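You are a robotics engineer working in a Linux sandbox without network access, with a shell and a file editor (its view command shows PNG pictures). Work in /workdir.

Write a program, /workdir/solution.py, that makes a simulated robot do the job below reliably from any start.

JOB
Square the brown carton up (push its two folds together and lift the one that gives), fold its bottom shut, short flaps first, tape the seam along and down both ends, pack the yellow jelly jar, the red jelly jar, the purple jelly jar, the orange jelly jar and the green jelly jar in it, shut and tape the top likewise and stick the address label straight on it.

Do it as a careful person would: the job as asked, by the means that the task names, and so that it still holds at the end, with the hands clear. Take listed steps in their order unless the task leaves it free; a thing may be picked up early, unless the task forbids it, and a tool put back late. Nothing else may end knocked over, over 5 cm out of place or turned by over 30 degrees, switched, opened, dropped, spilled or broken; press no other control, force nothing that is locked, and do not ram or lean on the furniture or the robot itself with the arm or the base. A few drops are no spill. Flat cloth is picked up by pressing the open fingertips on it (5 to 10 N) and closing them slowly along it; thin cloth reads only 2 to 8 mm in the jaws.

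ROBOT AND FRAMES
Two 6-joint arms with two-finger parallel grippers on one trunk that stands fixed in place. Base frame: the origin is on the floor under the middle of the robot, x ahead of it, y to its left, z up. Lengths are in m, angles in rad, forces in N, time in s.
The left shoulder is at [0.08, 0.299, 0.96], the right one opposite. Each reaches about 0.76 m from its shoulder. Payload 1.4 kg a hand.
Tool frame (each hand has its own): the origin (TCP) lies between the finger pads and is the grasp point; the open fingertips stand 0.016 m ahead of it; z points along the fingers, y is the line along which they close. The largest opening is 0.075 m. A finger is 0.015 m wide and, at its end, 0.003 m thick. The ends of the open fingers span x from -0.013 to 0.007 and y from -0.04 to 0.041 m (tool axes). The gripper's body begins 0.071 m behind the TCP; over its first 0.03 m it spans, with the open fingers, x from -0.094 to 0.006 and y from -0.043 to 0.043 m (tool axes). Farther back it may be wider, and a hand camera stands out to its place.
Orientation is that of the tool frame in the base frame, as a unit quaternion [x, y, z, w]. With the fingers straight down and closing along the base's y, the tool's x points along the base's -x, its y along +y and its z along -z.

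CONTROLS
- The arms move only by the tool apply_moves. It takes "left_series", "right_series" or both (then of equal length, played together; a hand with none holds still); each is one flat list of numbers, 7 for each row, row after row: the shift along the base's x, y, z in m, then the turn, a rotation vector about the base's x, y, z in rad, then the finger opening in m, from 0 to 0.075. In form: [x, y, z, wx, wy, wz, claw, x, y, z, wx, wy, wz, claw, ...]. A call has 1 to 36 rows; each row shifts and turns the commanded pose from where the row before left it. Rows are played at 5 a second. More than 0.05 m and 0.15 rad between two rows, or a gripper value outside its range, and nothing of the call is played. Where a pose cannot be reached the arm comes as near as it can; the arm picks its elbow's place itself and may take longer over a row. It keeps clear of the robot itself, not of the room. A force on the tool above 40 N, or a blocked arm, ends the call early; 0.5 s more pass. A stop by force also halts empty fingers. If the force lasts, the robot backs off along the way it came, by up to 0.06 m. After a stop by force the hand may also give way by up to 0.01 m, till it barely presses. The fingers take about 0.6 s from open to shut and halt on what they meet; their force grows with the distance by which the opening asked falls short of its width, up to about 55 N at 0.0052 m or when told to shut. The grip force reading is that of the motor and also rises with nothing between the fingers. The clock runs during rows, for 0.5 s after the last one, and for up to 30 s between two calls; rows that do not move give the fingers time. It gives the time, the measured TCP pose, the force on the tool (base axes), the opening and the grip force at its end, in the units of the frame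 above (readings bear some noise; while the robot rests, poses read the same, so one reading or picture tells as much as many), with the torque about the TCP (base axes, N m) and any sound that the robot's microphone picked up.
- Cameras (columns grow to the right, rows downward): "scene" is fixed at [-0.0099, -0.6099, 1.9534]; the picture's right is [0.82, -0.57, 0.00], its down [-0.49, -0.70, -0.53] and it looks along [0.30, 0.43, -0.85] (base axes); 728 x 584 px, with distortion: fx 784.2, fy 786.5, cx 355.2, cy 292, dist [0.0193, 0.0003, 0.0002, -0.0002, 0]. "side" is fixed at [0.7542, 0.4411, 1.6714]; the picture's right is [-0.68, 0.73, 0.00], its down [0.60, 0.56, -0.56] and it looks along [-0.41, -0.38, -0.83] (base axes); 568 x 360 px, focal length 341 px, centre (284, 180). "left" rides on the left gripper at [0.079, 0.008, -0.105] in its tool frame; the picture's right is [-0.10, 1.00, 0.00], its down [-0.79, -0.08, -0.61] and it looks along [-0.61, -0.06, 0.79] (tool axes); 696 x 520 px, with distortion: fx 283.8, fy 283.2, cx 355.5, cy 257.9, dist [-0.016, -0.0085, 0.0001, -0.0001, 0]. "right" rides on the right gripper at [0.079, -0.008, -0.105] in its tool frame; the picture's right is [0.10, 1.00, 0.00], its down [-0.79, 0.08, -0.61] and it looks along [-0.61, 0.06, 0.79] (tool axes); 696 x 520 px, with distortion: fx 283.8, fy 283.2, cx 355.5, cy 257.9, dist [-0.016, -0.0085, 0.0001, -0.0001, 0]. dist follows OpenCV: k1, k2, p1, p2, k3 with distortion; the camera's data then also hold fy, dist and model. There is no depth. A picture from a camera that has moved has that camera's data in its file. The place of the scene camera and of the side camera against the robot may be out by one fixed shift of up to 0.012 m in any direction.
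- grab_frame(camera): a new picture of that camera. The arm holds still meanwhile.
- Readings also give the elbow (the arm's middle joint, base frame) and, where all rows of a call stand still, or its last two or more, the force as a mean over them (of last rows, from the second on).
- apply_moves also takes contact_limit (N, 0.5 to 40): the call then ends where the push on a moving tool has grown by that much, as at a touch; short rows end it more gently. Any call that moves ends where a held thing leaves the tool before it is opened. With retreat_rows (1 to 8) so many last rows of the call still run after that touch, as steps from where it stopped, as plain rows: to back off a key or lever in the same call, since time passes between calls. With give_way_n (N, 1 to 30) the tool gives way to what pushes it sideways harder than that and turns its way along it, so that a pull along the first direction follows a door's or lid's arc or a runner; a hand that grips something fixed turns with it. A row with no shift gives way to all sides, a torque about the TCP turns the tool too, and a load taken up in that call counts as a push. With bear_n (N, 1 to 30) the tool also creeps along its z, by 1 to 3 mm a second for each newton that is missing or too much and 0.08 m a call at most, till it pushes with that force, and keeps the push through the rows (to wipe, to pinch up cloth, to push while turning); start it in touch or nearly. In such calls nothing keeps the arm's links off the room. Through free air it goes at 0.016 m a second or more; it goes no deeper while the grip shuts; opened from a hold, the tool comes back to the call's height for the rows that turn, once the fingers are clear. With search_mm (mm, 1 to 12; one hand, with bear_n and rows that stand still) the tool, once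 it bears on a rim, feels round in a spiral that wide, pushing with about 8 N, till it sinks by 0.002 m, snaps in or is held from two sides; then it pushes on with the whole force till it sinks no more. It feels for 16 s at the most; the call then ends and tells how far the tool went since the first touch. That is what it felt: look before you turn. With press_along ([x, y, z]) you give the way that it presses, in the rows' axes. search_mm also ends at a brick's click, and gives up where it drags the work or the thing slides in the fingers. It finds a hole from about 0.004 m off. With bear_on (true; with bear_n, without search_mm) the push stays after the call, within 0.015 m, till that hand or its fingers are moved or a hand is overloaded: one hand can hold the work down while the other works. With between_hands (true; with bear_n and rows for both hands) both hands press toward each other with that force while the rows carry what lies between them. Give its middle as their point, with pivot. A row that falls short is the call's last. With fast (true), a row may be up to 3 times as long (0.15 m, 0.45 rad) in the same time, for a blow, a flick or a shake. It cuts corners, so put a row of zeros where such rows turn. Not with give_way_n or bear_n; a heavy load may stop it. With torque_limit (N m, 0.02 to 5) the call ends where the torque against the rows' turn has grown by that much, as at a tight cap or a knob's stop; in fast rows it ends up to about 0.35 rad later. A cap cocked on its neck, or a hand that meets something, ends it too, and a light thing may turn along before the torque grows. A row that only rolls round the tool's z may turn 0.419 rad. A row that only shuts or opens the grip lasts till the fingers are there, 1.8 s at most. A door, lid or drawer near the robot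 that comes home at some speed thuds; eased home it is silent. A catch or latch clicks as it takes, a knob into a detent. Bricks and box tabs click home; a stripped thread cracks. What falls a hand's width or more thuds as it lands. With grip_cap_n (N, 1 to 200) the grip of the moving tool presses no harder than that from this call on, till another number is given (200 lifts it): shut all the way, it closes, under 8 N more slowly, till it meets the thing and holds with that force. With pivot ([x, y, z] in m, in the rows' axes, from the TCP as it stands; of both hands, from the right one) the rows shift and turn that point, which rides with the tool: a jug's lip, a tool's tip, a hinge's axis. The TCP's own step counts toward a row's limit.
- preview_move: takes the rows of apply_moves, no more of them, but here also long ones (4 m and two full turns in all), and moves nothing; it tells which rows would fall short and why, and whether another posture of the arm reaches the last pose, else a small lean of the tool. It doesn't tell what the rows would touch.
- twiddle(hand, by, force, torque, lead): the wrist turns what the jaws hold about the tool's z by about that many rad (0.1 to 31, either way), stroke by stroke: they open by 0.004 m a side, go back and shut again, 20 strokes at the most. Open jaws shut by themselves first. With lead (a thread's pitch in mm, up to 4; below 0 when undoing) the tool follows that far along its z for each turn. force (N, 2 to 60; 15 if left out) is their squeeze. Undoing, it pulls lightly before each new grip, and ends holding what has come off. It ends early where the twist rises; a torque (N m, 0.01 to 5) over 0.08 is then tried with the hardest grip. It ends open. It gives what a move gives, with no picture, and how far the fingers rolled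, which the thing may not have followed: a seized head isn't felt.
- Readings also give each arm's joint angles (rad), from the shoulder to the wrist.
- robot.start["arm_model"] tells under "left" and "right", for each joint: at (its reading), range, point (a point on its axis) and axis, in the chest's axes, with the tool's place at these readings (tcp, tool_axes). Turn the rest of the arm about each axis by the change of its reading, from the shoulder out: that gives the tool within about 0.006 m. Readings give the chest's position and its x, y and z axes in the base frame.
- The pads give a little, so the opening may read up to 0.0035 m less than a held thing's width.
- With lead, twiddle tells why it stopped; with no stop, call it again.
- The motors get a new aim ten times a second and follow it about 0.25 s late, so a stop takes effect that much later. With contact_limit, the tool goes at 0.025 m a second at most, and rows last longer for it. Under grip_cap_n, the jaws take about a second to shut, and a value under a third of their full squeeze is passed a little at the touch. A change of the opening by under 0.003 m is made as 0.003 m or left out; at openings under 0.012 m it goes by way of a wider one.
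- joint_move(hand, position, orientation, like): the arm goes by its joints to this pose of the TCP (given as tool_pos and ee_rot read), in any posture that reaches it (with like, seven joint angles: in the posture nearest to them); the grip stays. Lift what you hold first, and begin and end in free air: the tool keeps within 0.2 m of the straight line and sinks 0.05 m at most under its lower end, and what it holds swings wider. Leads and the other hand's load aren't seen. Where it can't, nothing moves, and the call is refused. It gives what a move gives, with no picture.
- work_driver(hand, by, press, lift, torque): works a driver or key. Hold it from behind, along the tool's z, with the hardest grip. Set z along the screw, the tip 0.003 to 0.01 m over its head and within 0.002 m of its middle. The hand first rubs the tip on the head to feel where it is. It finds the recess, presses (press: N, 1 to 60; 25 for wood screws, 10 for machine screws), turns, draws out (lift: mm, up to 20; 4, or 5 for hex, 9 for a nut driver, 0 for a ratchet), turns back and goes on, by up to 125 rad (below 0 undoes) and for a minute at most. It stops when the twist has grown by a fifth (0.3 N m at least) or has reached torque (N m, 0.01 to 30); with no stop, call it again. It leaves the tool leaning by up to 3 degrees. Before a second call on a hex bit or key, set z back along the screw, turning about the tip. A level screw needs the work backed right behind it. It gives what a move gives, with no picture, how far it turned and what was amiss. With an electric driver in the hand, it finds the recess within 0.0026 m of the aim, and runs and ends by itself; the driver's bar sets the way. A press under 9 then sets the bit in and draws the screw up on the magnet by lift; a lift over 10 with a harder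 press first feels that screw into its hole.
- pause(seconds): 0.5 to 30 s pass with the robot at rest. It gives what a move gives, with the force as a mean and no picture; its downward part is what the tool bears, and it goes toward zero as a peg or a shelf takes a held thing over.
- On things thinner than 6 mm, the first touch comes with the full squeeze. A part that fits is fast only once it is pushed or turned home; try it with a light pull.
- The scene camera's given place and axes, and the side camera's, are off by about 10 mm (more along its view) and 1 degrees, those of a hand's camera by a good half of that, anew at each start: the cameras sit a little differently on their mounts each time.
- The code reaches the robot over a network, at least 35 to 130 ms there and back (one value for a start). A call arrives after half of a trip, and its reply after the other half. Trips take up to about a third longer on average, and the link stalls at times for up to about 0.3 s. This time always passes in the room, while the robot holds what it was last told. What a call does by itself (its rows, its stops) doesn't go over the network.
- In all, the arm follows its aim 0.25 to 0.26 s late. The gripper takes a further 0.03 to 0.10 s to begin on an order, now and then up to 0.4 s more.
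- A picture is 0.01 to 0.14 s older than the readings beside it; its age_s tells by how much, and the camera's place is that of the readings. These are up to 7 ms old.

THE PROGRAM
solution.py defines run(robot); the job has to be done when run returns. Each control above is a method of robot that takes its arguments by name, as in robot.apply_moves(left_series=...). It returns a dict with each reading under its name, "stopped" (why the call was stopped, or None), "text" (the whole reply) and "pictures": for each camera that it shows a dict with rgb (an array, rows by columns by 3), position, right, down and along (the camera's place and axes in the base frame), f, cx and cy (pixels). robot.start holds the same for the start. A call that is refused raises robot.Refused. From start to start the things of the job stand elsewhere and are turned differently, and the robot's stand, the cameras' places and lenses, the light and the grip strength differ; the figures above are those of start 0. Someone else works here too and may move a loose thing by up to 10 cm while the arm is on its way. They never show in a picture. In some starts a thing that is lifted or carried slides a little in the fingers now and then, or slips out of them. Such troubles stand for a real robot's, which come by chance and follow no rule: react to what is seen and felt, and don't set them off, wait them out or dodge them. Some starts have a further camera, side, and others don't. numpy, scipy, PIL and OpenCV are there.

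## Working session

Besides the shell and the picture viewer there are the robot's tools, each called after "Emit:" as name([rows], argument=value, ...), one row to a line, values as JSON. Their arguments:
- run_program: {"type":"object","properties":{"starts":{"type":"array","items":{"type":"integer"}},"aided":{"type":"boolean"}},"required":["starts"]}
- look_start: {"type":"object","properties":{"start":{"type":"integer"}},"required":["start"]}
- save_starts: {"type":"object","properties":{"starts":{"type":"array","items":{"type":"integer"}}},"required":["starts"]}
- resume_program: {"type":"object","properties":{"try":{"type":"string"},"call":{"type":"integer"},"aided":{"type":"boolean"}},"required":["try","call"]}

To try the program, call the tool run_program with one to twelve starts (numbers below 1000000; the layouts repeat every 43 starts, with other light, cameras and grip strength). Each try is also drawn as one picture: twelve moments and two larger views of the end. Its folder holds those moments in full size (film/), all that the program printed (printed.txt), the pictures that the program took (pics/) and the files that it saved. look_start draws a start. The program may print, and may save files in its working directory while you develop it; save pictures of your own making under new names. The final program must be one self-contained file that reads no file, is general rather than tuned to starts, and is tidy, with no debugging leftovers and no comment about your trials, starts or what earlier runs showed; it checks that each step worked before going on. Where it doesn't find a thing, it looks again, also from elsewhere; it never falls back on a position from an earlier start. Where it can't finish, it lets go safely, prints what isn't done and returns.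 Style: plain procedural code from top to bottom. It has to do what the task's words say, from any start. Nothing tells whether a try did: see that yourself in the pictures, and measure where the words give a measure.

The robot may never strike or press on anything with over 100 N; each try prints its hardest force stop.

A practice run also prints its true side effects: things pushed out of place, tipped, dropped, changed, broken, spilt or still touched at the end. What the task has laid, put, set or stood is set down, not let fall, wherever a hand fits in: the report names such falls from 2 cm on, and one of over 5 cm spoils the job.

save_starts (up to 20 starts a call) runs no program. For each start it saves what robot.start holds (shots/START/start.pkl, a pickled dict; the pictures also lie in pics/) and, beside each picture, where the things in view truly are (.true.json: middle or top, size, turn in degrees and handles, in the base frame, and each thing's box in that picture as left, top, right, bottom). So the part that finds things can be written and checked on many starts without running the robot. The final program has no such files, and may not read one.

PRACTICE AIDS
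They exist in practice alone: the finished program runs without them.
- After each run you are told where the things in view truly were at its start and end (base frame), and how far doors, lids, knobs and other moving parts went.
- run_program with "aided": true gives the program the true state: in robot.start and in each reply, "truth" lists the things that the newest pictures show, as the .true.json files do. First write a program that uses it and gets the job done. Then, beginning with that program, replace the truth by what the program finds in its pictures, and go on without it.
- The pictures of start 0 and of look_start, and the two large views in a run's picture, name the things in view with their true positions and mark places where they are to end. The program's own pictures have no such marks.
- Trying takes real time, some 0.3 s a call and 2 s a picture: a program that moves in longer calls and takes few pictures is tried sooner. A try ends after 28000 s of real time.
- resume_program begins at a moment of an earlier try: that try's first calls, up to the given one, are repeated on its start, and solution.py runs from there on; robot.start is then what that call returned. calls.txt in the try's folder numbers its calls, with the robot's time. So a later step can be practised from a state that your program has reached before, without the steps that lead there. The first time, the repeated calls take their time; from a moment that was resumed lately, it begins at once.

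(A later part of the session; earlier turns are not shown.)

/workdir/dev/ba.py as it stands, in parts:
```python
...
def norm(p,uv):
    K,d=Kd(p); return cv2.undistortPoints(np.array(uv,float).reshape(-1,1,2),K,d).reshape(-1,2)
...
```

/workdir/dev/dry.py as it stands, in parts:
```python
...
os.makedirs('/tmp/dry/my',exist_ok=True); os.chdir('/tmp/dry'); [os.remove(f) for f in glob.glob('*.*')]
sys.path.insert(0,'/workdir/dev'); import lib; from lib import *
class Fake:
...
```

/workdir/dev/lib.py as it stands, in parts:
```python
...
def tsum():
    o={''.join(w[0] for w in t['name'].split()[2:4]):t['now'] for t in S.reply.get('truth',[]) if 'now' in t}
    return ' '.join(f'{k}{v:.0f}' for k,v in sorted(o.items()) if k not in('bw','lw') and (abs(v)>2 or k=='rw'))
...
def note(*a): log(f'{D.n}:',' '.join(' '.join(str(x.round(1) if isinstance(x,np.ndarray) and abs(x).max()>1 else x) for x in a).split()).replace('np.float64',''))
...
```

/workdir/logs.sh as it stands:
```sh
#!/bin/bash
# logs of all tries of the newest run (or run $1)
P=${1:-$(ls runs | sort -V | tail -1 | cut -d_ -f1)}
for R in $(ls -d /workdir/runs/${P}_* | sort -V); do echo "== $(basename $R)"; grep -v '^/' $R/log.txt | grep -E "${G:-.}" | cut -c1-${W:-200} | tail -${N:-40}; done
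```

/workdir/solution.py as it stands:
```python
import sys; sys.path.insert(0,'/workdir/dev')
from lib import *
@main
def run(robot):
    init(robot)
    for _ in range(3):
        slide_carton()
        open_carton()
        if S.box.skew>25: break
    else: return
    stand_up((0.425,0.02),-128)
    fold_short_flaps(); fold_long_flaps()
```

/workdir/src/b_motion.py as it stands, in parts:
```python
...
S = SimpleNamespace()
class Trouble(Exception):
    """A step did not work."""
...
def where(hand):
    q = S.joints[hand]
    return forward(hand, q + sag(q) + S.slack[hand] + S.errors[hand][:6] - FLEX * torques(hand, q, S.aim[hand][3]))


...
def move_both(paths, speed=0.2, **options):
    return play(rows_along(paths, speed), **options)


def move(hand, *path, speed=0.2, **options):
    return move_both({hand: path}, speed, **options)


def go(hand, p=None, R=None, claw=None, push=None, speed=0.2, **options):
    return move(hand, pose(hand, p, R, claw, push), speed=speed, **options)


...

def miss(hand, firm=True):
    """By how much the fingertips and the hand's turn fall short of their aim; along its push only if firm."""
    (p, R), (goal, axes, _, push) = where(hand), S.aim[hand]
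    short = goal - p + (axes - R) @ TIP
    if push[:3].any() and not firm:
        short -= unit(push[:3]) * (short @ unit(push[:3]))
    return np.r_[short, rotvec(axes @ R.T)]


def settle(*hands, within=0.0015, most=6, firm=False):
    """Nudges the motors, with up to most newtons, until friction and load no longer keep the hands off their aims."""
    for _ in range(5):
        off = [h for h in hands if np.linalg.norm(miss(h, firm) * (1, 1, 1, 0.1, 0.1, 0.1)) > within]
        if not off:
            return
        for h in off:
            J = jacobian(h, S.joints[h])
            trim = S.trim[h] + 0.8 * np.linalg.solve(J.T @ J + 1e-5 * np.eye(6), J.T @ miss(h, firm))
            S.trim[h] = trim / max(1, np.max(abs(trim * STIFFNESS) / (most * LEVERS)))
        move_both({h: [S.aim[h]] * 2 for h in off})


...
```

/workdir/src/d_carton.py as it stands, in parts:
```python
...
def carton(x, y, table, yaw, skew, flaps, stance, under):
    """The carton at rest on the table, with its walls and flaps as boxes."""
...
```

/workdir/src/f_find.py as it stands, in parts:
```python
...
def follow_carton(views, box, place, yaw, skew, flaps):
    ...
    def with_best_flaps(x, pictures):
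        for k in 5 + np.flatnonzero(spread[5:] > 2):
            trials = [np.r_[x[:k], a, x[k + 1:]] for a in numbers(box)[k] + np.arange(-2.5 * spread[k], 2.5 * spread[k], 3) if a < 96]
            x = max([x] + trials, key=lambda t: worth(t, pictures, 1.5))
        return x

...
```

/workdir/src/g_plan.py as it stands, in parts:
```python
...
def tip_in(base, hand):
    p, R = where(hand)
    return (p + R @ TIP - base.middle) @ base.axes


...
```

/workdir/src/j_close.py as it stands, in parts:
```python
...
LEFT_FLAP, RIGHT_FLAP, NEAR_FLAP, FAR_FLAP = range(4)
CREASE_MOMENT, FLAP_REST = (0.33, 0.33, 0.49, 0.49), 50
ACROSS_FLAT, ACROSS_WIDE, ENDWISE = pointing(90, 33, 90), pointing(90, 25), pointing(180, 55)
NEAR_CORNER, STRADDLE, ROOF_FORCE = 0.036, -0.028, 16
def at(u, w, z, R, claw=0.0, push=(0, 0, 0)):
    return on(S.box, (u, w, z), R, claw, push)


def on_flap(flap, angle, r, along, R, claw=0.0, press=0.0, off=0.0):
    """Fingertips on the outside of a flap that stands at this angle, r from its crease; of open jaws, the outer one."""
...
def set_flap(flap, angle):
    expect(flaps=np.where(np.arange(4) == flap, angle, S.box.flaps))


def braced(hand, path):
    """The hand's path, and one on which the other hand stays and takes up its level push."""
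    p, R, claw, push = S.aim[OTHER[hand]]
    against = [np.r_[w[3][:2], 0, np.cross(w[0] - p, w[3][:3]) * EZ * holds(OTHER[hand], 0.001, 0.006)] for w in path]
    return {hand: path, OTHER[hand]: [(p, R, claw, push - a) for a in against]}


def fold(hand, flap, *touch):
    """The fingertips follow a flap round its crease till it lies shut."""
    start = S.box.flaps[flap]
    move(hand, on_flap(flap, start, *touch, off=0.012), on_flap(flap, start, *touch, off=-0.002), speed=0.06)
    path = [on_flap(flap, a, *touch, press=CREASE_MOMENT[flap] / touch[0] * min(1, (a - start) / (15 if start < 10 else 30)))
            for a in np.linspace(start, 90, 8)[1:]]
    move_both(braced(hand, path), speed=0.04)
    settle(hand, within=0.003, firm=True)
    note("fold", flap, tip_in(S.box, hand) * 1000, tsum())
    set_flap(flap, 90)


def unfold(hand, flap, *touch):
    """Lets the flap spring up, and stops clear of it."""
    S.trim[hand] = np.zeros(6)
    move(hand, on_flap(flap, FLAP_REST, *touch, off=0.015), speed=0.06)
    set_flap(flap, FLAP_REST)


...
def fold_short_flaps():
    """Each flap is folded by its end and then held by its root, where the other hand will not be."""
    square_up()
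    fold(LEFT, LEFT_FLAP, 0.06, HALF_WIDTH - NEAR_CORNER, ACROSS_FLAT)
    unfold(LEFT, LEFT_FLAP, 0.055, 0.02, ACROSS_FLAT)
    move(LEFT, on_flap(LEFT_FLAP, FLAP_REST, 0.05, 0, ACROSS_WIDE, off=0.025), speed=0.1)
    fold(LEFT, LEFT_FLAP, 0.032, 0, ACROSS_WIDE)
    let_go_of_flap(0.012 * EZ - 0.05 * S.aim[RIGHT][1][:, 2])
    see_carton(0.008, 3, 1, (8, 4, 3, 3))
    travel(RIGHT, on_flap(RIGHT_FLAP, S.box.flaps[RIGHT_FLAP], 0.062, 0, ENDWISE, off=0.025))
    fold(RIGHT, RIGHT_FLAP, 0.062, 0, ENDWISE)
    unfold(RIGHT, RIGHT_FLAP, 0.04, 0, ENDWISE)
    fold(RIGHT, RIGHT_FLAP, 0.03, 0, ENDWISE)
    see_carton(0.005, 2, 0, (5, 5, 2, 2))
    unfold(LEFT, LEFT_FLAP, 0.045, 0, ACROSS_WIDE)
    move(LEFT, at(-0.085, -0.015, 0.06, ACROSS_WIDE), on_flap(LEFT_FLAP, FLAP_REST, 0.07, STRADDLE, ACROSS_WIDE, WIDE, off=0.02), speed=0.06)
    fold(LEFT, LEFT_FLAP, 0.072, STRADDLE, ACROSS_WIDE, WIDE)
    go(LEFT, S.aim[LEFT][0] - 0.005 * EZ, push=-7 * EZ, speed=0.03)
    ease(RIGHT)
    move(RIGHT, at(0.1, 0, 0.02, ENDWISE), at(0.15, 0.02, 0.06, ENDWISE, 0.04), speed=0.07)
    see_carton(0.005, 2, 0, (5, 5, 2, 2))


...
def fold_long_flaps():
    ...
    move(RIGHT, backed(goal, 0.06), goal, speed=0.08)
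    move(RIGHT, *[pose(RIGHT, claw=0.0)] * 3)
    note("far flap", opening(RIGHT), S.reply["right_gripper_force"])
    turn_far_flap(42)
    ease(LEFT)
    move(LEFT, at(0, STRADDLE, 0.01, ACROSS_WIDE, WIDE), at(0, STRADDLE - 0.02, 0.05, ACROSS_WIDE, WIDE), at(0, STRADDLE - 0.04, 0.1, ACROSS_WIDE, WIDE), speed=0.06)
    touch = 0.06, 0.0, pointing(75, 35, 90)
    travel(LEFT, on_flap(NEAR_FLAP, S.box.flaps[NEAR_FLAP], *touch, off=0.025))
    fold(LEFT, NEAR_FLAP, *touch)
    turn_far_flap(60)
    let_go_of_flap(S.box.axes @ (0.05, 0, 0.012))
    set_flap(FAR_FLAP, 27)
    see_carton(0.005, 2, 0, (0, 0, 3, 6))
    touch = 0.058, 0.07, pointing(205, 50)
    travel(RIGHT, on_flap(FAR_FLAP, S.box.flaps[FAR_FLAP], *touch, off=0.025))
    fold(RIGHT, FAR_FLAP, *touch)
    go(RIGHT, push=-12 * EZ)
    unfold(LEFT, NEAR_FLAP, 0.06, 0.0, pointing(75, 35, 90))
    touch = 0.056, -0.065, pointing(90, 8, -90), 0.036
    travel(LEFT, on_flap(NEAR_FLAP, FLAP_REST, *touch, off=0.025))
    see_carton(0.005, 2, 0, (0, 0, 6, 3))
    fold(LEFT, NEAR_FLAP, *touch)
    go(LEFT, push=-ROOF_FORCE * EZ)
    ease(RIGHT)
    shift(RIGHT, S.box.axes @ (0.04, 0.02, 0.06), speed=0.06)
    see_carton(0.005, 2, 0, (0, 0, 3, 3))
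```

Emit:
run_program(starts=[17,0], aided=true)

```text
start 17: the program ran to its end; ended at 242 s after 127 calls; force stops 1, the hardest at 40 N; side effects: pc carton back bottom is still touched; picture: runs/107_start17/film.png
truly, at the start (base frame, m): brown carton middle [0.445, 0.085, 0.742], turned -90.0 degrees; jelly jar middle [0.331, 0.439, 0.772], turned 65.0 degrees; brown carton inside top [0.4, 0.085, 0.818], turned -90.0 degrees; jelly jar middle [0.409, 0.342, 0.772], turned -115.0 degrees; jelly jar middle [0.426, 0.441, 0.772], turned -154.0 degrees; jelly jar middle [0.51, -0.43, 0.772], turned -110.0 degrees; jelly jar middle [0.369, -0.496, 0.772], turned 27.0 degrees; address label middle [0.54, 0.305, 0.815], turned -90.0 degrees; red tape gun middle [0.489, -0.303, 0.769], turned 5.0 degrees; parcel twine middle [0.61, -0.49, 0.778], turned -90.0 degrees; brown carton right bottom flap middle [0.36, -0.1, 0.744], turned to -0.0 degrees (shut 90.0, open 0.0); gift tag box middle [0.57, 0.535, 0.755], turned -82.0 degrees; brown carton right wall middle [0.445, -0.1, 0.744], turned to 2.0 degrees (shut 90.0, open 0.0); brown carton back bottom flap middle [0.356, -0.065, 0.751], turned to 0.0 degrees (shut 90.0, open 0.0); brown carton back wall middle [0.445, -0.065, 0.751], turned to 178.0 degrees (shut 90.0, open 0.0); label feeder middle [0.566, 0.305, 0.777], turned -90.0 degrees
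truly, at the end (base frame, m): brown carton middle [0.432, 0.161, 0.866], turned -116.0 degrees; jelly jar middle [0.331, 0.439, 0.772], turned 65.0 degrees; brown carton inside top [0.501, 0.128, 0.911], turned -116.0 degrees; jelly jar middle [0.409, 0.342, 0.772], turned -115.0 degrees; jelly jar middle [0.426, 0.441, 0.772], turned -154.0 degrees; jelly jar middle [0.51, -0.43, 0.772], turned -110.0 degrees; jelly jar middle [0.369, -0.496, 0.772], turned 27.0 degrees; address label middle [0.54, 0.305, 0.815], turned -90.0 degrees; brown carton front bottom flap middle [0.431, 0.161, 0.955], turned to -0.7 degrees (shut 90.0, open 0.0); brown carton back bottom flap middle [0.567, 0.086, 0.955], turned to -1.0 degrees (shut 90.0, open 0.0); brown carton left bottom flap middle [0.532, 0.196, 0.932], turned to 60.2 degrees (shut 90.0, open 0.0); brown carton right bottom flap middle [0.45, 0.023, 0.951], turned to -0.9 degrees (shut 90.0, open 0.0); brown carton back wall middle [0.566, 0.087, 0.866], turned to 93.3 degrees (shut 90.0, open 0.0); brown carton right wall middle [0.45, 0.023, 0.866], turned to 86.7 degrees (shut 90.0, open 0.0); brown carton left wall middle [0.548, 0.225, 0.866], turned to 86.7 degrees (shut 90.0, open 0.0); brown carton front top flap middle [0.432, 0.161, 0.778], turned to 0.6 degrees (shut 90.0, open 0.0)
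truly, parts that move: brown carton right bottom flap turns from 90 (shut) to 0 (open) degrees: -0 at the start, -1.6 to 4.1 on the way, -0.9 at the end; brown carton right wall turns from 90 (shut) to 0 (open) degrees: 2 at the start, 2 to 87.5 on the way, 86.7 at the end; brown carton back bottom flap turns from 90 (shut) to 0 (open) degrees: 0 at the start, -8.1 to 1.4 on the way, -1 at the end; brown carton back wall turns from 90 (shut) to 0 (open) degrees: 178 at the start, 70.4 to 178 on the way, 93.3 at the end; brown carton left bottom flap turns from 90 (shut) to 0 (open) degrees: 0 at the start, 0 to 107.2 on the way, 60.2 at the end; brown carton front bottom flap turns from 90 (shut) to 0 (open) degrees: 0 at the start, -1.3 to 2 on the way, -0.7 at the end; brown carton left wall turns from 90 (shut) to 0 (open) degrees: 2 at the start, 2 to 109.6 on the way, 86.7 at the end; brown carton left top flap turns from 90 (shut) to 0 (open) degrees: 0 at the start, -0.8 to 0 on the way, -0.7 at the end

start 0: the program ran to its end; ended at 230 s after 127 calls; force stops 1, the hardest at 40 N; side effects: pc carton front bottom is still touched; picture: runs/107_start0/film.png
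truly, at the start (base frame, m): brown carton middle [0.471, 0.103, 0.742], turned -99.0 degrees; jelly jar middle [0.396, 0.29, 0.772], turned 55.0 degrees; brown carton inside top [0.427, 0.11, 0.818], turned -99.0 degrees; jelly jar middle [0.346, 0.448, 0.772], turned -96.0 degrees; jelly jar middle [0.46, 0.433, 0.772], turned 130.0 degrees; jelly jar middle [0.391, -0.45, 0.772], turned 171.0 degrees; jelly jar middle [0.492, -0.428, 0.772], turned 122.0 degrees; address label middle [0.542, 0.301, 0.815], turned -89.0 degrees; brown carton left bottom flap middle [0.393, 0.151, 0.748], turned to 0.0 degrees (shut 90.0, open 0.0); brown carton front bottom flap middle [0.383, 0.117, 0.742], turned to 0.0 degrees (shut 90.0, open 0.0); brown carton left wall middle [0.477, 0.138, 0.748], turned to 2.0 degrees (shut 90.0, open 0.0); label feeder middle [0.568, 0.302, 0.777], turned -89.0 degrees; red tape gun middle [0.499, -0.254, 0.769], turned 5.0 degrees; brown carton left top flap middle [0.561, 0.124, 0.748], turned to 0.0 degrees (shut 90.0, open 0.0); parcel twine middle [0.61, -0.44, 0.778], turned -90.0 degrees; brown carton front top flap middle [0.559, 0.089, 0.742], turned to 0.0 degrees (shut 90.0, open 0.0)
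truly, at the end (base frame, m): brown carton middle [0.522, 0.116, 0.866], turned -108.0 degrees; jelly jar middle [0.396, 0.29, 0.772], turned 55.0 degrees; brown carton inside top [0.595, 0.092, 0.911], turned -108.0 degrees; jelly jar middle [0.346, 0.448, 0.772], turned -96.0 degrees; jelly jar middle [0.46, 0.433, 0.772], turned 130.0 degrees; jelly jar middle [0.391, -0.45, 0.772], turned 171.0 degrees; jelly jar middle [0.492, -0.428, 0.772], turned 122.0 degrees; address label middle [0.542, 0.301, 0.815], turned -89.0 degrees; brown carton front bottom flap middle [0.522, 0.116, 0.955], turned to 0.2 degrees (shut 90.0, open 0.0); brown carton right bottom flap middle [0.56, -0.017, 0.951], turned to 1.4 degrees (shut 90.0, open 0.0); brown carton right wall middle [0.56, -0.018, 0.866], turned to 87.2 degrees (shut 90.0, open 0.0); brown carton left bottom flap middle [0.617, 0.163, 0.93], turned to 63.5 degrees (shut 90.0, open 0.0); brown carton right top flap middle [0.56, -0.017, 0.782], turned to 1.3 degrees (shut 90.0, open 0.0); brown carton front top flap middle [0.522, 0.116, 0.778], turned to -1.1 degrees (shut 90.0, open 0.0); brown carton back bottom flap middle [0.669, 0.061, 0.955], turned to -4.9 degrees (shut 90.0, open 0.0); brown carton left wall middle [0.629, 0.195, 0.866], turned to 87.2 degrees (shut 90.0, open 0.0)
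truly, parts that move: brown carton left bottom flap turns from 90 (shut) to 0 (open) degrees: 0 at the start, 0 to 108.6 on the way, 63.5 at the end; brown carton front bottom flap turns from 90 (shut) to 0 (open) degrees: 0 at the start, -3.4 to 10.8 on the way, 0.2 at the end; brown carton left wall turns from 90 (shut) to 0 (open) degrees: 2 at the start, 2 to 108.1 on the way, 87.2 at the end; brown carton left top flap turns from 90 (shut) to 0 (open) degrees: 0 at the start, -1.3 to 0 on the way, -1.3 at the end; brown carton front top flap turns from 90 (shut) to 0 (open) degrees: 0 at the start, -4 to 1.8 on the way, -1.1 at the end; brown carton back bottom flap turns from 90 (shut) to 0 (open) degrees: 0 at the start, -13.1 to 0.2 on the way, -4.9 at the end; brown carton right bottom flap turns from 90 (shut) to 0 (open) degrees: -0 at the start, -1.5 to 1.8 on the way, 1.4 at the end; brown carton right wall turns from 90 (shut) to 0 (open) degrees: 2 at the start, 2 to 94.8 on the way, 87.2 at the end
```

```bash
cd /workdir && python3 dev/post.py 107_start17 50 86 | cut -c1-150; python3 dev/post.py 107_start0 46 80 | cut -c1-150 | grep -v settle
```

```text
50 settle L[-49 36 -5] e[1 -3 -6] r1 F[0 -1 1] o0 R[17 78 49] e[-3 0 4] r1 F[2 -1 0] o3 | err[10 2 -1] y0.8 t90 lb96 rw87
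51 settle L[-49 37 -2] e[1 -2 -4] r1 F[-1 -2 0] o0 | err[10 2 -1] y0.8 t90 lb94 rw87
52 unfold L[-78 20 42] e[2 0 -5] r1 F[0 3 1] o0 | err[12 3 -1] y0.8 t90 lb61 rw87
53 fold_short_f L[-92 -1 52] e[-1 -1 0] r1 F[0 2 1] o0 | err[12 3 -1] y0.8 t90 lb61 rw87
54 fold L[-90 -2 18] e[-3 -2 -1] r0 F[-1 3 2] o0 | err[12 3 -1] y0.8 t90 lb61 rw87
55 fold L[-83 -5 -9] e[-5 -5 -11] r2 F[-1 3 8] o0 R[17 77 49] e[-4 -2 4] r1 F[-1 0 0] o3 | err[11 5 -1] y-0.2 t90 lb107 rw87
56 settle L[-82 -4 -8] e[-4 -4 -9] r2 F[-1 4 6] o0 | err[11 5 -1] y-0.2 t90 lb107 rw87
57 settle L[-80 -6 -8] e[-2 -6 -10] r2 F[-2 4 4] o0 | err[11 5 -1] y-0.2 t90 lb107 rw87
58 settle L[-75 -9 -8] e[3 -9 -10] r3 F[-1 -2 0] o0 | err[10 5 -1] y-0.2 t90 lb106 rw87
59 settle L[-75 -9 -7] e[3 -9 -9] r3 F[-1 1 1] o0 | err[10 5 -1] y-0.2 t90 lb105 rw87
60 settle | err[10 4 -1] y-0.2 t90 lb104 rw87
61 ease | err[9 5 0] y-0.2 t90 lb104 rw87
62 let_go_of_fl L[-75 -9 -6] e[3 -9 -8] r2 F[0 -1 0] o0 R[20 78 45] e[-1 0 1] r0 F[0 0 0] o20 | err[10 4 1] y-0.2 t90 lb103 rw87
63 let_go_of_fl L[-75 -9 -7] e[3 -9 -9] r3 F[0 -1 1] o0 R[44 77 94] e[-2 -2 -5] r0 F[-3 1 1] o20 | err[10 4 2] y-0.2 t90 lb103
67 travel L[-68 -6 -5] e[3 -9 -7] r2 F[-1 -1 0] o0 R[142 2 59] e[-1 2 1] r0 F[1 1 2] o0 | err[1 2 0] y0.1 t90 lb103 rw87
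68 fold R[119 1 55] e[3 1 -3] r1 F[2 -1 -1] o0 | err[1 2 0] y0.1 t90 lb102 rw87
69 fold L[-63 -8 -6] e[8 -11 -9] r3 F[0 0 0] o0 R[75 -3 -32] e[27 -3 -33] r8 F[3 -1 0] o0 | err[49 -3 0] y-1.9 t90 lb72 rw87
70 settle R[60 -4 -11] e[12 -4 -13] r3 F[0 1 -1] o0 | err[57 -3 0] y-1.9 t90 lb72 rw87
71 settle R[50 -2 -1] e[2 -2 -2] r1 F[2 0 0] o0 | err[66 -4 0] y-1.9 t90 lb71 rw87
72 settle R[48 -2 2] e[0 -2 1] r0 F[1 -1 0] o0 | err[69 -3 0] y-1.9 t90 lb71 rw87
73 unfold R[89 -1 38] e[-3 -1 1] r0 F[-2 1 -1] o0 | err[69 -3 0] y-1.9 t90 lb71 rw87
74 fold R[87 -1 21] e[-2 -1 3] r0 F[3 -1 1] o0 | err[69 -3 0] y-1.9 t90 lb71 rw87
75 fold L[-63 -7 -6] e[8 -10 -9] r3 F[0 3 0] o0 R[136 -12 -61] e[56 -12 -62] r16 F[-1 0 0] o0 | err[69 -3 0] y-1.9 t90 lb71 rw87
76 settle L[-63 -7 -7] e[8 -10 -10] r3 F[0 1 0] o0 R[122 -9 -43] e[42 -9 -44] r11 F[0 0 -1] o0 | err[69 -3 0] y-1.9 t90 lb71 rw87
77 settle R[115 -7 -36] e[35 -7 -37] r10 F[0 0 0] o0 | err[69 -3 0] y-1.9 t90 lb71 rw87
78 settle R[110 -7 -32] e[30 -7 -33] r8 F[-1 0 0] o0 | err[69 -3 0] y-1.9 t90 lb71 rw87
79 settle L[-63 -8 -8] e[9 -10 -10] r3 F[1 0 0] o0 R[108 -7 -30] e[28 -7 -31] r8 F[1 0 0] o0 | err[69 -3 0] y-1.9 t90 lb71 rw87
80 settle R[107 -6 -30] e[27 -6 -30] r8 F[1 0 0] o0 | err[69 -3 2] y-1.9 t90 lb71 rw87
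47 travel L[-165 68 60] e[-1 -2 2] r0 F[-2 1 1] o0 R[13 71 52] e[-2 2 8] r1 F[1 1 2] o3 | err[90 -29 4] y0.4 t88 rw52
48 square_up L[-131 41 56] e[-12 2 -2] r1 F[-4 3 0] o0 R[14 68 51] e[-1 -1 6] r1 F[2 0 2] o3 | err[74 -15 3] y-0.6 t89 fb-3 lb9 rw58
49 fold L[-131 42 57] e[-24 3 1] r4 F[-5 2 1] o0 | err[74 -15 4] y-0.6 t89 fb-2 lb9 rw58
50 fold L[-56 39 4] e[-6 0 2] r1 F[-1 1 6] o0 R[15 68 48] e[-1 -1 4] r1 F[0 0 3] o3 | err[3 8 3] y0.4 t90 lb83 rw87
56 unfold L[-78 20 42] e[3 0 -5] r1 F[-1 5 1] o0 | err[4 9 4] y-0.6 t90 lb51 rw87
57 fold_short_f L[-91 0 51] e[0 0 -1] r0 F[1 -4 -2] o0 | err[8 8 4] y-0.6 t90 lb51 rw85
58 fold L[-92 1 20] e[-4 1 1] r0 F[-1 3 1] o0 | err[8 8 4] y-0.6 t90 lb51 rw85
59 fold L[-80 0 5] e[-2 0 4] r0 F[-1 2 12] o0 R[15 68 48] e[0 -1 4] r1 F[1 -1 3] o3 | err[5 9 4] y0.4 t90 fb-3 lb78 rw87
65 ease R[14 67 49] e[-1 -2 5] r1 F[0 0 2] o3 | err[4 11 4] y-0.6 t90 lb107 rw87
66 let_go_of_fl R[14 68 50] e[-1 -1 5] r1 F[1 0 1] o20 | err[4 11 4] y-0.6 t90 bb-4 lb107 rw87
67 let_go_of_fl R[50 68 88] e[-3 -1 -4] r0 F[-2 0 0] o20 | err[4 11 1] y-0.6 t90 bb-4 lb107
71 travel L[-68 -4 -11] e[4 -14 -13] r4 F[0 1 0] o0 R[141 1 58] e[-1 1 1] r0 F[-2 2 1] o0 | err[0 3 4] y0.8 t90 bb-4 lb107 rw87
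72 fold R[118 0 54] e[3 0 -4] r1 F[2 0 -1] o0 | err[0 3 4] y0.8 t90 bb-4 lb107 rw87
73 fold L[-66 -7 -12] e[6 -17 -13] r4 F[-1 2 0] o0 R[75 -6 -35] e[27 -6 -37] r9 F[2 0 0] o0 | err[45 -5 4] y-3.2 t90 bb-4 lb77 rw87
77 unfold R[90 -1 35] e[-3 -1 -2] r0 F[-1 1 -2] o0 | err[67 -5 4] y-2.2 t90 bb-4 lb77 rw87
78 fold R[88 -1 20] e[-1 -1 2] r0 F[0 0 0] o0 | err[67 -5 4] y-2.2 t90 bb-4 lb77 rw87
79 fold L[-67 -7 -12] e[5 -17 -13] r4 F[0 4 2] o0 R[140 -16 -66] e[60 -16 -67] r17 F[0 0 2] o0 | err[67 -5 4] y-2.2 t90 bb-4 lb77 rw87
```

```bash
cd /workdir && cut -c1-190 runs/037*/log.txt | head -40
```

```text
#45 [72] L[0.502 0.063 0.979] e[-1 -4 -3] r0 F[-2 1 0] o0 g43 C[0.373 0.064 0.866] y-131 t90 bb:-0 bw:95 fb:-2 lb:49 lt:-1 lw:85 rb:-1 rw:85
#46 [78] 5s L[0.502 0.063 0.979] e[-1 -4 -3] r0 F[-1 0 -1] o0 g43 C[0.373 0.064 0.866] y-131 t90 bb:-0 bw:95 fb:-2 lb:49 lt:-1 lw:85 rb:-1 rw:85
#47 [81] L[0.481 0.041 0.923] e[4 3 -1] r1 F[1 1 2] o0 g43 C[0.369 0.059 0.866] y-131 t90 bb:-0 bw:93 fb:-2 lb:90 lt:-1 lw:87 rb:-1 rw:87
[-0.066  0.023 -0.003]
#49 [142] held L[0.481 0.041 0.921] e[5 4 -2] r1 F[1 1 3] o0 g43 C[0.369 0.059 0.866] y-131 t90 bb:-0 bw:93 fb:-2 lb:92 lt:-1 lw:87 rb:-1 rw:87
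#50 [144] L[0.503 0.062 0.982] e[0 -4 0] r0 F[-2 1 -2] o0 g43 C[0.371 0.061 0.866] y-131 t90 bb:-0 bw:94 fb:-2 lb:62 lt:-1 lw:86 rb:-1 rw:86
#51 [146] L[0.478 0.043 0.918] e[2 6 -6] r1 F[1 1 4] o0 g43 C[0.37 0.059 0.866] y-131 t90 bb:-0 bt:0 bw:93 fb:-2 lb:95 lt:-1 lw:87 rb:-1
[-0.065  0.019 -0.008]
#52 [148] L[0.502 0.062 0.983] e[0 -5 1] r0 F[-4 1 -2] o0 g43 C[0.373 0.063 0.866] y-131 t90 bb:-0 bw:94 fb:-2 lb:54 lt:-1 lw:86 rb:-1 rw:86
#53 [151] L[0.48 0.042 0.92 ] e[4 5 -3] r1 F[2 1 3] o0 g43 C[0.37 0.06 0.866] y-131 t90 bb:-0 bw:93 fb:-2 lb:93 lt:-1 lw:87 rb:-1 rw:87
[-0.067  0.022 -0.006]
#54 [153] L[0.502 0.063 0.982] e[0 -3 0] r0 F[-3 0 -2] o0 g43 C[0.371 0.061 0.866] y-131 t90 bb:-0 bw:93 fb:-2 lb:68 lt:-1 lw:87 rb:-1 rw:87
#55 [155] L[0.476 0.042 0.92 ] e[0 5 -4] r2 F[5 -1 4] o0 g43 C[0.37 0.06 0.866] y-131 t90 bb:-0 bw:93 fb:-2 lb:94 lt:-1 lw:87 rb:-1 rw:87
[-0.063  0.018 -0.006]
#56 [158] L[0.502 0.062 0.982] e[-1 -4 0] r0 F[-4 1 -2] o0 g43 C[0.373 0.062 0.866] y-131 t90 bb:-0 bw:94 fb:-2 lb:59 lt:-1 lw:86 rb:-1 rw:86
#57 [160] L[0.486 0.052 0.907] e[0 4 3] r1 F[-5 2 3] o0 g44 C[0.371 0.059 0.866] y-131 t90 bb:-0 bt:1 bw:93 fb:-2 lb:108 lt:-1 lw:87 rb:-1
[-0.078  0.019 -0.019]
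#58 [162] L[0.502 0.062 0.983] e[0 -5 1] r1 F[3 -2 0] o0 g44 C[0.374 0.062 0.866] y-132 t90 bb:-0 bw:94 fb:-2 lb:58 lt:-1 lw:86 rb:-1 rw:86
#59 [165] L[0.496 0.054 0.911] e[-1 -6 12] r1 F[-4 -2 4] o0 g43 C[0.378 0.06 0.866] y-133 t90 bb:0 bt:3 bw:93 fb:-2 lb:103 lt:-1 lw:87 rb:-1
[-0.085  0.025 -0.014]
#60 [167] L[0.502 0.062 0.982] e[-1 -5 0] r0 F[-4 1 -1] o0 g43 C[0.379 0.061 0.866] y-133 t90 bb:0 bw:93 fb:-2 lb:71 lt:-1 lw:87 rb:-1 rw:87
```

```bash
cd /workdir && cat > dev/ed.py <<'E'
import os; os.chdir('/workdir')
def sub(f,a,b,n=1):
    s=open(f).read(); assert s.count(a)==n,(f,a,s.count(a)); open(f,'w').write(s.replace(a,b))
def swap(f,first,nxt,new):
    "replace from `first` up to (not including) `nxt` (None: end of file)"
    s=open(f).read(); i=s.index(first); j=s.index(nxt,i+1) if nxt else len(s); open(f,'w').write(s[:i]+new+s[j:])
E
python3 - <<'E'
import sys; sys.path.insert(0,'/workdir/dev')
from ed import *
f='src/b_motion.py'
sub(f,'''def miss(hand, firm=True):
    """By how much the fingertips and the hand's turn fall short of their aim; along its push only if firm."""''','''def miss(hand):
    """By how much the fingertips and the hand's turn fall short of their aim, apart from the way that it pushes."""''')
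sub(f,"    if push[:3].any() and not firm:","    if push[:3].any():")
sub(f,", most=6, firm=False):",", most=6):")
sub(f,"miss(h, firm)","miss(h)",2)
f='src/j_close.py'
swap(f,'def fold(','def unfold(','''def fold(hand, flap, *touch, end=90, hold=0):
    """The fingertips follow a flap round its crease; they may then press it against its stop to hold the carton."""
    start = S.box.flaps[flap]
    move(hand, on_flap(flap, start, *touch, off=0.012), on_flap(flap, start, *touch, off=-0.002), speed=0.06)
    path = [on_flap(flap, a, *touch, press=CREASE_MOMENT[flap] / touch[0] * min(1, (a - start) / (15 if start < 10 else 35)))
            for a in np.linspace(start, end, 9)[1:]]
    both = braced(hand, path)
    for k in (0, 2, 4, 6):
        move_both({h: way[k:k + 2] for h, way in both.items()}, speed=0.04)
        if np.linalg.norm(where(hand)[0] - S.aim[hand][0]) > 0.035:
            raise Trouble("a flap did not fold")
    if hold:
        go(hand, push=-hold * EZ)
        settle(hand, within=0.004, most=4)
    note("fold", flap, tip_in(S.box, hand) * 1000, tsum())
    set_flap(flap, end)


''')
sub(f,"CREASE_MOMENT, FLAP_REST = (0.33, 0.33, 0.49, 0.49), 50","CREASE_MOMENT, FLAP_REST, FLAP_STOP = (0.33, 0.33, 0.49, 0.49), 52, 106")
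sub(f,"fold(LEFT, LEFT_FLAP, 0.032, 0, ACROSS_WIDE)","fold(LEFT, LEFT_FLAP, 0.04, 0, ACROSS_WIDE, end=FLAP_STOP, hold=16)")
sub(f,"fold(RIGHT, RIGHT_FLAP, 0.03, 0, ENDWISE)","fold(RIGHT, RIGHT_FLAP, 0.032, 0, ENDWISE, end=95, hold=12)")
sub(f,"(5, 5, 2, 2))\n    unfold","(5, 8, 2, 2))\n    unfold")
sub(f,"    go(LEFT, S.aim[LEFT][0] - 0.005 * EZ, push=-7 * EZ, speed=0.03)\n","    move(LEFT, at(0, STRADDLE, -0.005, ACROSS_WIDE, WIDE, (0, 0, -4)), speed=0.03)\n    settle(LEFT, within=0.003, most=3)\n")
sub(f,"    fold(LEFT, NEAR_FLAP, *touch)\n    turn_far","    fold(LEFT, NEAR_FLAP, *touch, hold=15)\n    turn_far")
sub(f,"    fold(RIGHT, FAR_FLAP, *touch)\n    go(RIGHT, push=-12 * EZ)\n","    fold(RIGHT, FAR_FLAP, *touch, hold=14)\n")
sub(f,"    fold(LEFT, NEAR_FLAP, *touch)\n    go(LEFT, push=-ROOF_FORCE * EZ)\n","    fold(LEFT, NEAR_FLAP, *touch, hold=ROOF_FORCE)\n")
sub('src/f_find.py',"if a < 96]","if a < 109]")
E
python3 dev/dry.py
```

```text
end 0 193
travel.r[r0.15 ] fold.l[O-3 ] fold.r[O-3 ] fold_short_flaps.l[O-2 ] ease.r[O-1 ] let_go_of_flap.r[r0.14 ]
```

```bash
cd /workdir && sed -i 's/RIGHT_FLAP, 0.032, 0, ENDWISE, end=95, hold=12/RIGHT_FLAP, 0.028, 0, ENDWISE, end=95, hold=13/' src/j_close.py && cat > dev/sol.sh <<'E'
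#!/bin/bash
# sol.sh 'body lines' : writes a dev solution.py
{ echo "import sys; sys.path.insert(0,'/workdir/dev')"; echo "from lib import *"; echo "@main"; echo "def run(robot):"; echo "$1" | sed 's/^/    /'; } > /workdir/solution.py
E
chmod +x dev/sol.sh; grep -n "see" runs/107_start0/log.txt | head -8 | cut -c1-80; dev/sol.sh "init(robot,'107_start0',45)
fold_short_flaps(); fold_long_flaps()"
```

```text
3:7: see 0.67 (0.402,0.039) t0 y-99 s2 [0 0 0 0] |
5:16: see 0.63 (0.407,0.037) t-0 y-99 s2 [0 0 0 0] | err[0 0 1] y0.8 t0
8:29: see 0.65 (0.411,0.058) t0 y-99 s45 [ 1 0 -2 -2] | err[1 0 -1] y0.2 t0 rw45
9:29: see 0.31 (0.407,0.040) t-1 y-98 s2 [2 0 1 1] | err[-4 -1 2] y1.5 t0 rw45
10:33: see 0.67 (0.410,0.057) t1 y-99 s45 [ 1 0 -2 -2] | err[1 1 0] y0.4 t0 rw45
12:46: see 0.63 (0.472,0.043) t3 y-128 s53 [ 5 -3 -3 9] | err[0 1 4] y0.4 t88 rw
15:70: see 0.55 (0.430,0.027) t3 y-127 s90 [91 -2 -3 1] | err[0 3 4] y0.8 t90 bb
18:87: see 0.38 (0.440,0.026) t1 y-127 s90 [86 91 -2 -3] | err[62 4 1] y-2.3 t90
```

```bash
cd /workdir && dev/sol.sh "init(robot,'107_start0',46)
fold_short_flaps(); fold_long_flaps()"
```

```text
(no output)
```

Emit:
resume_program(try="runs/107_start0", call=46, aided=true)

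```text
start 0: the program ran to its end; ended at 247 s after 109 calls; force stops 0; side effects: pc carton back bottom is still touched; pc carton front bottom is still touched; picture: runs/108_start0/film.png
truly, at the start (base frame, m): brown carton middle [0.471, 0.103, 0.742], turned -99.0 degrees; jelly jar middle [0.396, 0.29, 0.772], turned 55.0 degrees; brown carton inside top [0.427, 0.11, 0.818], turned -99.0 degrees; jelly jar middle [0.346, 0.448, 0.772], turned -96.0 degrees; jelly jar middle [0.46, 0.433, 0.772], turned 130.0 degrees; jelly jar middle [0.391, -0.45, 0.772], turned 171.0 degrees; jelly jar middle [0.492, -0.428, 0.772], turned 122.0 degrees; address label middle [0.542, 0.301, 0.815], turned -89.0 degrees; brown carton left bottom flap middle [0.393, 0.151, 0.748], turned to 0.0 degrees (shut 90.0, open 0.0); brown carton front bottom flap middle [0.383, 0.117, 0.742], turned to 0.0 degrees (shut 90.0, open 0.0); brown carton left wall middle [0.477, 0.138, 0.748], turned to 2.0 degrees (shut 90.0, open 0.0); label feeder middle [0.568, 0.302, 0.777], turned -89.0 degrees; red tape gun middle [0.499, -0.254, 0.769], turned 5.0 degrees; brown carton left top flap middle [0.561, 0.124, 0.748], turned to 0.0 degrees (shut 90.0, open 0.0); parcel twine middle [0.61, -0.44, 0.778], turned -90.0 degrees; brown carton front top flap middle [0.559, 0.089, 0.742], turned to 0.0 degrees (shut 90.0, open 0.0)
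truly, at the end (base frame, m): brown carton middle [0.387, 0.076, 0.866], turned -133.0 degrees; jelly jar middle [0.396, 0.29, 0.772], turned 55.0 degrees; brown carton inside top [0.443, 0.023, 0.911], turned -133.0 degrees; jelly jar middle [0.346, 0.448, 0.772], turned -96.0 degrees; jelly jar middle [0.46, 0.433, 0.772], turned 130.0 degrees; jelly jar middle [0.391, -0.45, 0.772], turned 171.0 degrees; jelly jar middle [0.492, -0.428, 0.772], turned 122.0 degrees; address label middle [0.542, 0.301, 0.815], turned -89.0 degrees; brown carton left bottom flap middle [0.492, 0.075, 0.913], turned to 90.0 degrees (shut 90.0, open 0.0); brown carton front bottom flap middle [0.415, 0.049, 0.917], turned to 90.3 degrees (shut 90.0, open 0.0); brown carton back bottom flap middle [0.468, -0.007, 0.92], turned to 85.6 degrees (shut 90.0, open 0.0); brown carton left wall middle [0.519, 0.102, 0.866], turned to 88.3 degrees (shut 90.0, open 0.0); brown carton right bottom flap middle [0.392, -0.033, 0.913], turned to 90.0 degrees (shut 90.0, open 0.0); brown carton back wall middle [0.496, -0.033, 0.866], turned to 91.7 degrees (shut 90.0, open 0.0); brown carton right wall middle [0.365, -0.06, 0.866], turned to 88.3 degrees (shut 90.0, open 0.0); brown carton left top flap middle [0.519, 0.103, 0.782], turned to -1.3 degrees (shut 90.0, open 0.0)
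truly, parts that move: brown carton left bottom flap turns from 90 (shut) to 0 (open) degrees: 0 at the start, 0 to 133.9 on the way, 90 at the end; brown carton front bottom flap turns from 90 (shut) to 0 (open) degrees: 0 at the start, -4 to 90.3 on the way, 90.3 at the end; brown carton left wall turns from 90 (shut) to 0 (open) degrees: 2 at the start, 2 to 108.1 on the way, 88.3 at the end; brown carton left top flap turns from 90 (shut) to 0 (open) degrees: 0 at the start, -1.3 to 0 on the way, -1.3 at the end; brown carton front top flap turns from 90 (shut) to 0 (open) degrees: 0 at the start, -5.5 to 3.1 on the way, -5.5 at the end; brown carton back bottom flap turns from 90 (shut) to 0 (open) degrees: 0 at the start, -13.1 to 90.3 on the way, 85.6 at the end; brown carton right bottom flap turns from 90 (shut) to 0 (open) degrees: -0 at the start, -1.5 to 127.5 on the way, 90 at the end; brown carton right wall turns from 90 (shut) to 0 (open) degrees: 2 at the start, 2 to 108.1 on the way, 88.3 at the end
```

```bash
cd /workdir; python3 dev/post.py 108_start0 47 109 | cut -c1-160 | grep -v settle; G='see|FAIL|#' ./logs.sh
```

```text
47 travel L[-166 68 59] e[-2 -2 1] r0 F[-2 4 1] o0 R[13 71 52] e[-2 2 8] r1 F[-1 1 2] o3 | err[89 -29 4] y0.4 t88 rw52
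48 square_up L[-133 42 58] e[-14 2 0] r2 F[-6 4 1] o0 R[14 68 52] e[-1 -1 7] r1 F[2 1 4] o3 | err[82 -20 4] y-0.6 t89 fb-3 lb9 rw55
49 fold L[-133 42 58] e[-25 3 1] r4 F[-6 4 3] o0 R[14 68 51] e[-1 -1 6] r1 F[0 3 2] o3 | err[81 -19 4] y-0.6 t89 fb-3 lb9 rw55
50 fold L[-92 38 48] e[-4 -1 -4] r1 F[-6 2 4] o0 R[14 68 50] e[-1 -1 5] r1 F[5 1 1] o3 | err[23 6 3] y-0.6 t90 fb-4 lb31 rw79
51 fold L[-74 38 38] e[-5 -1 -3] r1 F[-5 3 4] o0 R[14 68 49] e[-1 -1 5] r1 F[4 0 1] o3 | err[13 7 3] y-0.6 t90 fb-4 lb48 rw83
52 fold L[-63 39 24] e[-7 0 1] r1 F[-4 4 7] o0 R[15 68 49] e[-1 -1 4] r1 F[5 -1 0] o3 | err[8 8 3] y-0.6 t90 fb-4 lb64 rw86
53 fold L[-55 39 3] e[-5 0 2] r1 F[-1 0 5] o0 | err[3 9 3] y-0.6 t90 lb83 rw87
54 unfold L[-78 20 41] e[1 0 -5] r1 F[0 4 0] o0 R[15 67 49] e[0 -2 5] r1 F[3 0 2] o3 | err[3 10 4] y-0.6 t90 lb44 rw87
55 fold_short_f L[-90 0 51] e[-1 0 0] r1 F[-1 3 2] o0 | err[4 9 4] y-0.6 t90 lb42 rw87
56 fold L[-86 2 26] e[-6 2 2] r1 F[-2 4 2] o0 | err[4 9 4] y-0.6 t90 lb47 rw86
57 fold L[-80 0 17] e[-4 0 -1] r0 F[-2 2 5] o0 | err[3 10 4] y-0.6 t90 lb63 rw86
58 fold L[-75 0 9] e[-4 0 0] r1 F[-2 5 8] o0 R[15 67 48] e[0 -2 4] r1 F[1 0 1] o3 | err[3 10 4] y-0.6 t90 fb-2 lb73 rw87
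59 fold L[-74 0 4] e[-5 0 4] r1 F[-1 1 10] o0 R[15 66 49] e[0 -3 5] r1 F[-1 2 3] o3 | err[3 10 4] y-0.6 t90 fb-2 lb81 rw87
60 fold L[-75 0 -7] e[-4 0 3] r1 F[1 1 6] o0 R[14 66 50] e[-1 -3 5] r1 F[-2 2 3] o3 | err[2 10 4] y-0.6 t90 lb96 rw87
61 fold L[-63 -36 -48] e[7 -36 -39] r10 F[1 2 4] o0 R[15 64 49] e[0 -5 4] r1 F[-1 1 2] o3 | err[3 13 4] y-0.6 t90 ft3 lb134
67 ease | err[4 12 4] y-0.6 t90 fb-3 ft3 lb134
68 let_go_of_fl R[14 65 48] e[-1 -4 4] r1 F[0 0 0] o20 | err[4 12 4] y-0.6 t90 bb-4 fb-3 ft2 lb134
69 let_go_of_fl R[52 68 87] e[-1 -1 -5] r1 F[-2 1 0] o20 | err[4 12 1] y-0.6 t90 bb-4 fb-3 ft2 lb134
73 travel L[-57 -29 -52] e[7 -41 -42] r10 F[0 -1 9] o0 R[139 2 59] e[-2 2 1] r0 F[-3 2 2] o0 | err[-1 3 4] y1.8 t90 fb-3 ft2 lb134 rw86
74 fold R[117 0 54] e[3 0 -5] r1 F[4 -1 -3] o0 | err[-1 3 4] y1.8 t90 fb-3 lb134 rb2 rw86
75 fold L[-48 -23 -50] e[17 -35 -40] r10 F[-5 0 9] o0 R[93 0 51] e[2 0 -5] r0 F[7 1 1] o0 | err[-1 0 4] y1.8 t90 lb125 rb16 rw93
76 fold R[76 0 36] e[6 0 -8] r2 F[4 0 3] o0 | err[-1 0 4] y1.8 t90 bb-4 lb125 rb36 rw93
77 fold R[60 0 19] e[5 0 -6] r1 F[4 0 4] o0 | err[-1 0 4] y1.8 t90 bb-4 lb125 rb67 rw93
78 fold L[-50 -23 -50] e[15 -35 -41] r10 F[0 0 9] o0 R[53 0 -6] e[5 0 -8] r2 F[-2 1 4] o0 | err[-1 0 4] y0.8 t90 bb-4 lb125 rb99 rw92
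79 unfold R[89 0 35] e[-2 0 -2] r0 F[-1 0 -2] o0 | err[-1 0 4] y0.8 t90 lb125 rb49 rw92
80 fold R[89 0 18] e[0 0 2] r0 F[1 0 0] o0 | err[-1 0 4] y0.8 t90 lb125 rb49 rw92
81 fold L[-50 -24 -51] e[15 -36 -41] r10 F[-2 2 10] o0 R[90 -1 10] e[3 -1 -4] r1 F[2 -1 3] o0 | err[-1 0 4] y0.8 t90 lb125 rb51 rw92
82 fold R[87 0 5] e[3 0 -4] r1 F[3 -1 6] o0 | err[-1 0 4] y0.8 t90 lb125 rb74 rw92
83 fold R[86 0 -1] e[3 0 -5] r1 F[1 0 10] o0 | err[-1 0 4] y0.8 t90 lb125 rb92 rw92
84 fold L[-50 -25 -51] e[15 -37 -42] r10 F[0 0 7] o0 R[86 -1 -8] e[4 -1 -7] r2 F[-3 1 9] o0 | err[0 1 4] y0.8 t90 lb125 rb115 rw92
85 fold R[86 -1 -12] e[4 -1 -11] r2 F[-4 0 10] o0 | err[0 1 4] y0.8 t90 lb125 rb126 rw92
90 unfold L[-82 -1 34] e[4 -1 -6] r1 F[1 -3 -3] o0 R[85 -1 -13] e[3 0 -12] r1 F[0 0 13] o0 | err[10 -2 -2] y2.8 t90 bb-4 lb112 rb128 rw87
91 fold_short_f L[-34 -28 59] e[-2 0 0] r0 F[-1 2 0] o75 | err[10 -2 -2] y2.8 t90 bb-4 lb112 rb128 rw87
92 fold L[-19 -28 42] e[-2 0 -2] r0 F[-1 4 2] o75 | err[10 -2 -2] y2.8 t90 bb-4 lb112 rb128 rw87
93 fold L[-10 -32 33] e[2 -4 -3] r1 F[0 4 1] o75 | err[10 -2 -2] y2.8 t90 bb-4 lb112 rb127 rw87
94 fold L[-3 -35 20] e[3 -7 -5] r2 F[-1 -1 2] o75 | err[10 -2 -2] y2.8 t90 bb-4 lb112 rb127 rw87
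95 fold L[-6 -30 13] e[-4 -2 0] r1 F[-1 2 7] o75 R[83 0 -12] e[1 0 -11] r0 F[0 -1 9] o0 | err[12 -3 -1] y2.8 t90 bb-4 lb112 rb126 rw87
96 fold L[-12 -29 6] e[0 -1 -1] r0 F[0 1 0] o75 R[75 2 -4] e[3 0 -4] r1 F[0 -1 2] o0 | err[10 -2 4] y2.8 t90 bb-4 lb99 rb100 rw87 STOP
97 fold_short_f L[-2 -33 -7] e[-2 -5 -2] r1 F[-1 2 6] o75 | err[10 0 4] y1.8 t90 bb-4 lb99 rb100 rw87
100 ease | err[10 0 4] y1.8 t90 bb-4 lb99 rb100 rw87
101 fold_short_f R[160 16 49] e[10 -4 -14] r4 F[0 -1 -1] o40 | err[10 0 1] y1.8 t90 bb-4 lb96 rb96 rw87
105 fold_long_fl L[5 -29 -5] e[-2 0 0] r0 F[-2 1 7] o75 R[85 74 35] e[12 -3 -12] r3 F[4 -2 0] o40 | err[2 1 3] y-0.0 t90 bb-4 lb95 rb96 rw87
106 fold_long_fl R[84 74 35] e[11 -3 -12] r3 F[2 -1 0] o3 | err[2 1 4] y-0.0 t90 lb94 rb96 rw87
107 turn_far_fla L[6 -28 -6] e[0 1 -1] r0 F[-1 1 5] o75 R[89 49 23] e[5 -1 -1] r2 F[2 1 6] o3 | err[2 0 4] y1.0 t90 bb44 lb84 rb96 rw87
108 ease L[6 -28 -5] e[-1 1 0] r0 F[-1 -1 1] o75 R[89 49 24] e[4 -1 0] r2 F[2 0 4] o3 | err[1 -1 4] y1.0 t90 bb44 lb84 rb95 rw87
109 fold_long_fl L[3 -68 95] e[0 0 0] r0 F[1 -1 0] o75 R[89 49 23] e[5 -1 -1] r2 F[2 0 5] o3 | err[2 0 4] y1.0 t90 bb44 lb84 rb89 rw87
== 108_start0
72: see 0.56 (0.428,0.027) t3 y-126 s88 [106 0 -5 1] | err[0 3 4] y1.8 t90 bb-4 fb-3 ft2 lb134
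89: see 0.58 (0.430,0.026) t3 y-127 s88 [108 94 -3 -2] | err[-1 3 4] y-0.2 t90 lb125 rb125 rw92
#96 [157] fold L[0.408 0.056 0.936] e[-1 0 -1] r0 F[1 0 0] o75 g0 R[0.379 -0.047 0.92 ] e[-2 -2 -4] r1 F[0 1 2] o0 g43 STOP stopped in row 2 (right hand): the arm was blocked (hand on something outsid
104: see 0.63 (0.434,0.030) t3 y-128 s88 [98 99 -1 -3] | err[2 1 4] y-0.0 t90 bb-4 lb95 rb96 rw87
129: see 0.62 (0.438,0.021) t2 y-133 s88 [98 99 91 29] | err[-3 0 2] y-0.3 t90 bb31 fb90 ft-3 lb90 rb90 rw88
143: see 0.56 (0.436,0.024) t1 y-133 s88 [98 99 54 94] | err[-2 1 2] y-0.2 t90 bb90 fb53 lb90 rb90 rw88
155: see 0.58 (0.435,0.023) t1 y-132 s88 [98 99 93 89] | err[0 2 2] y0.2 t90 bb86 fb90 lb90 rb90 rw88
```

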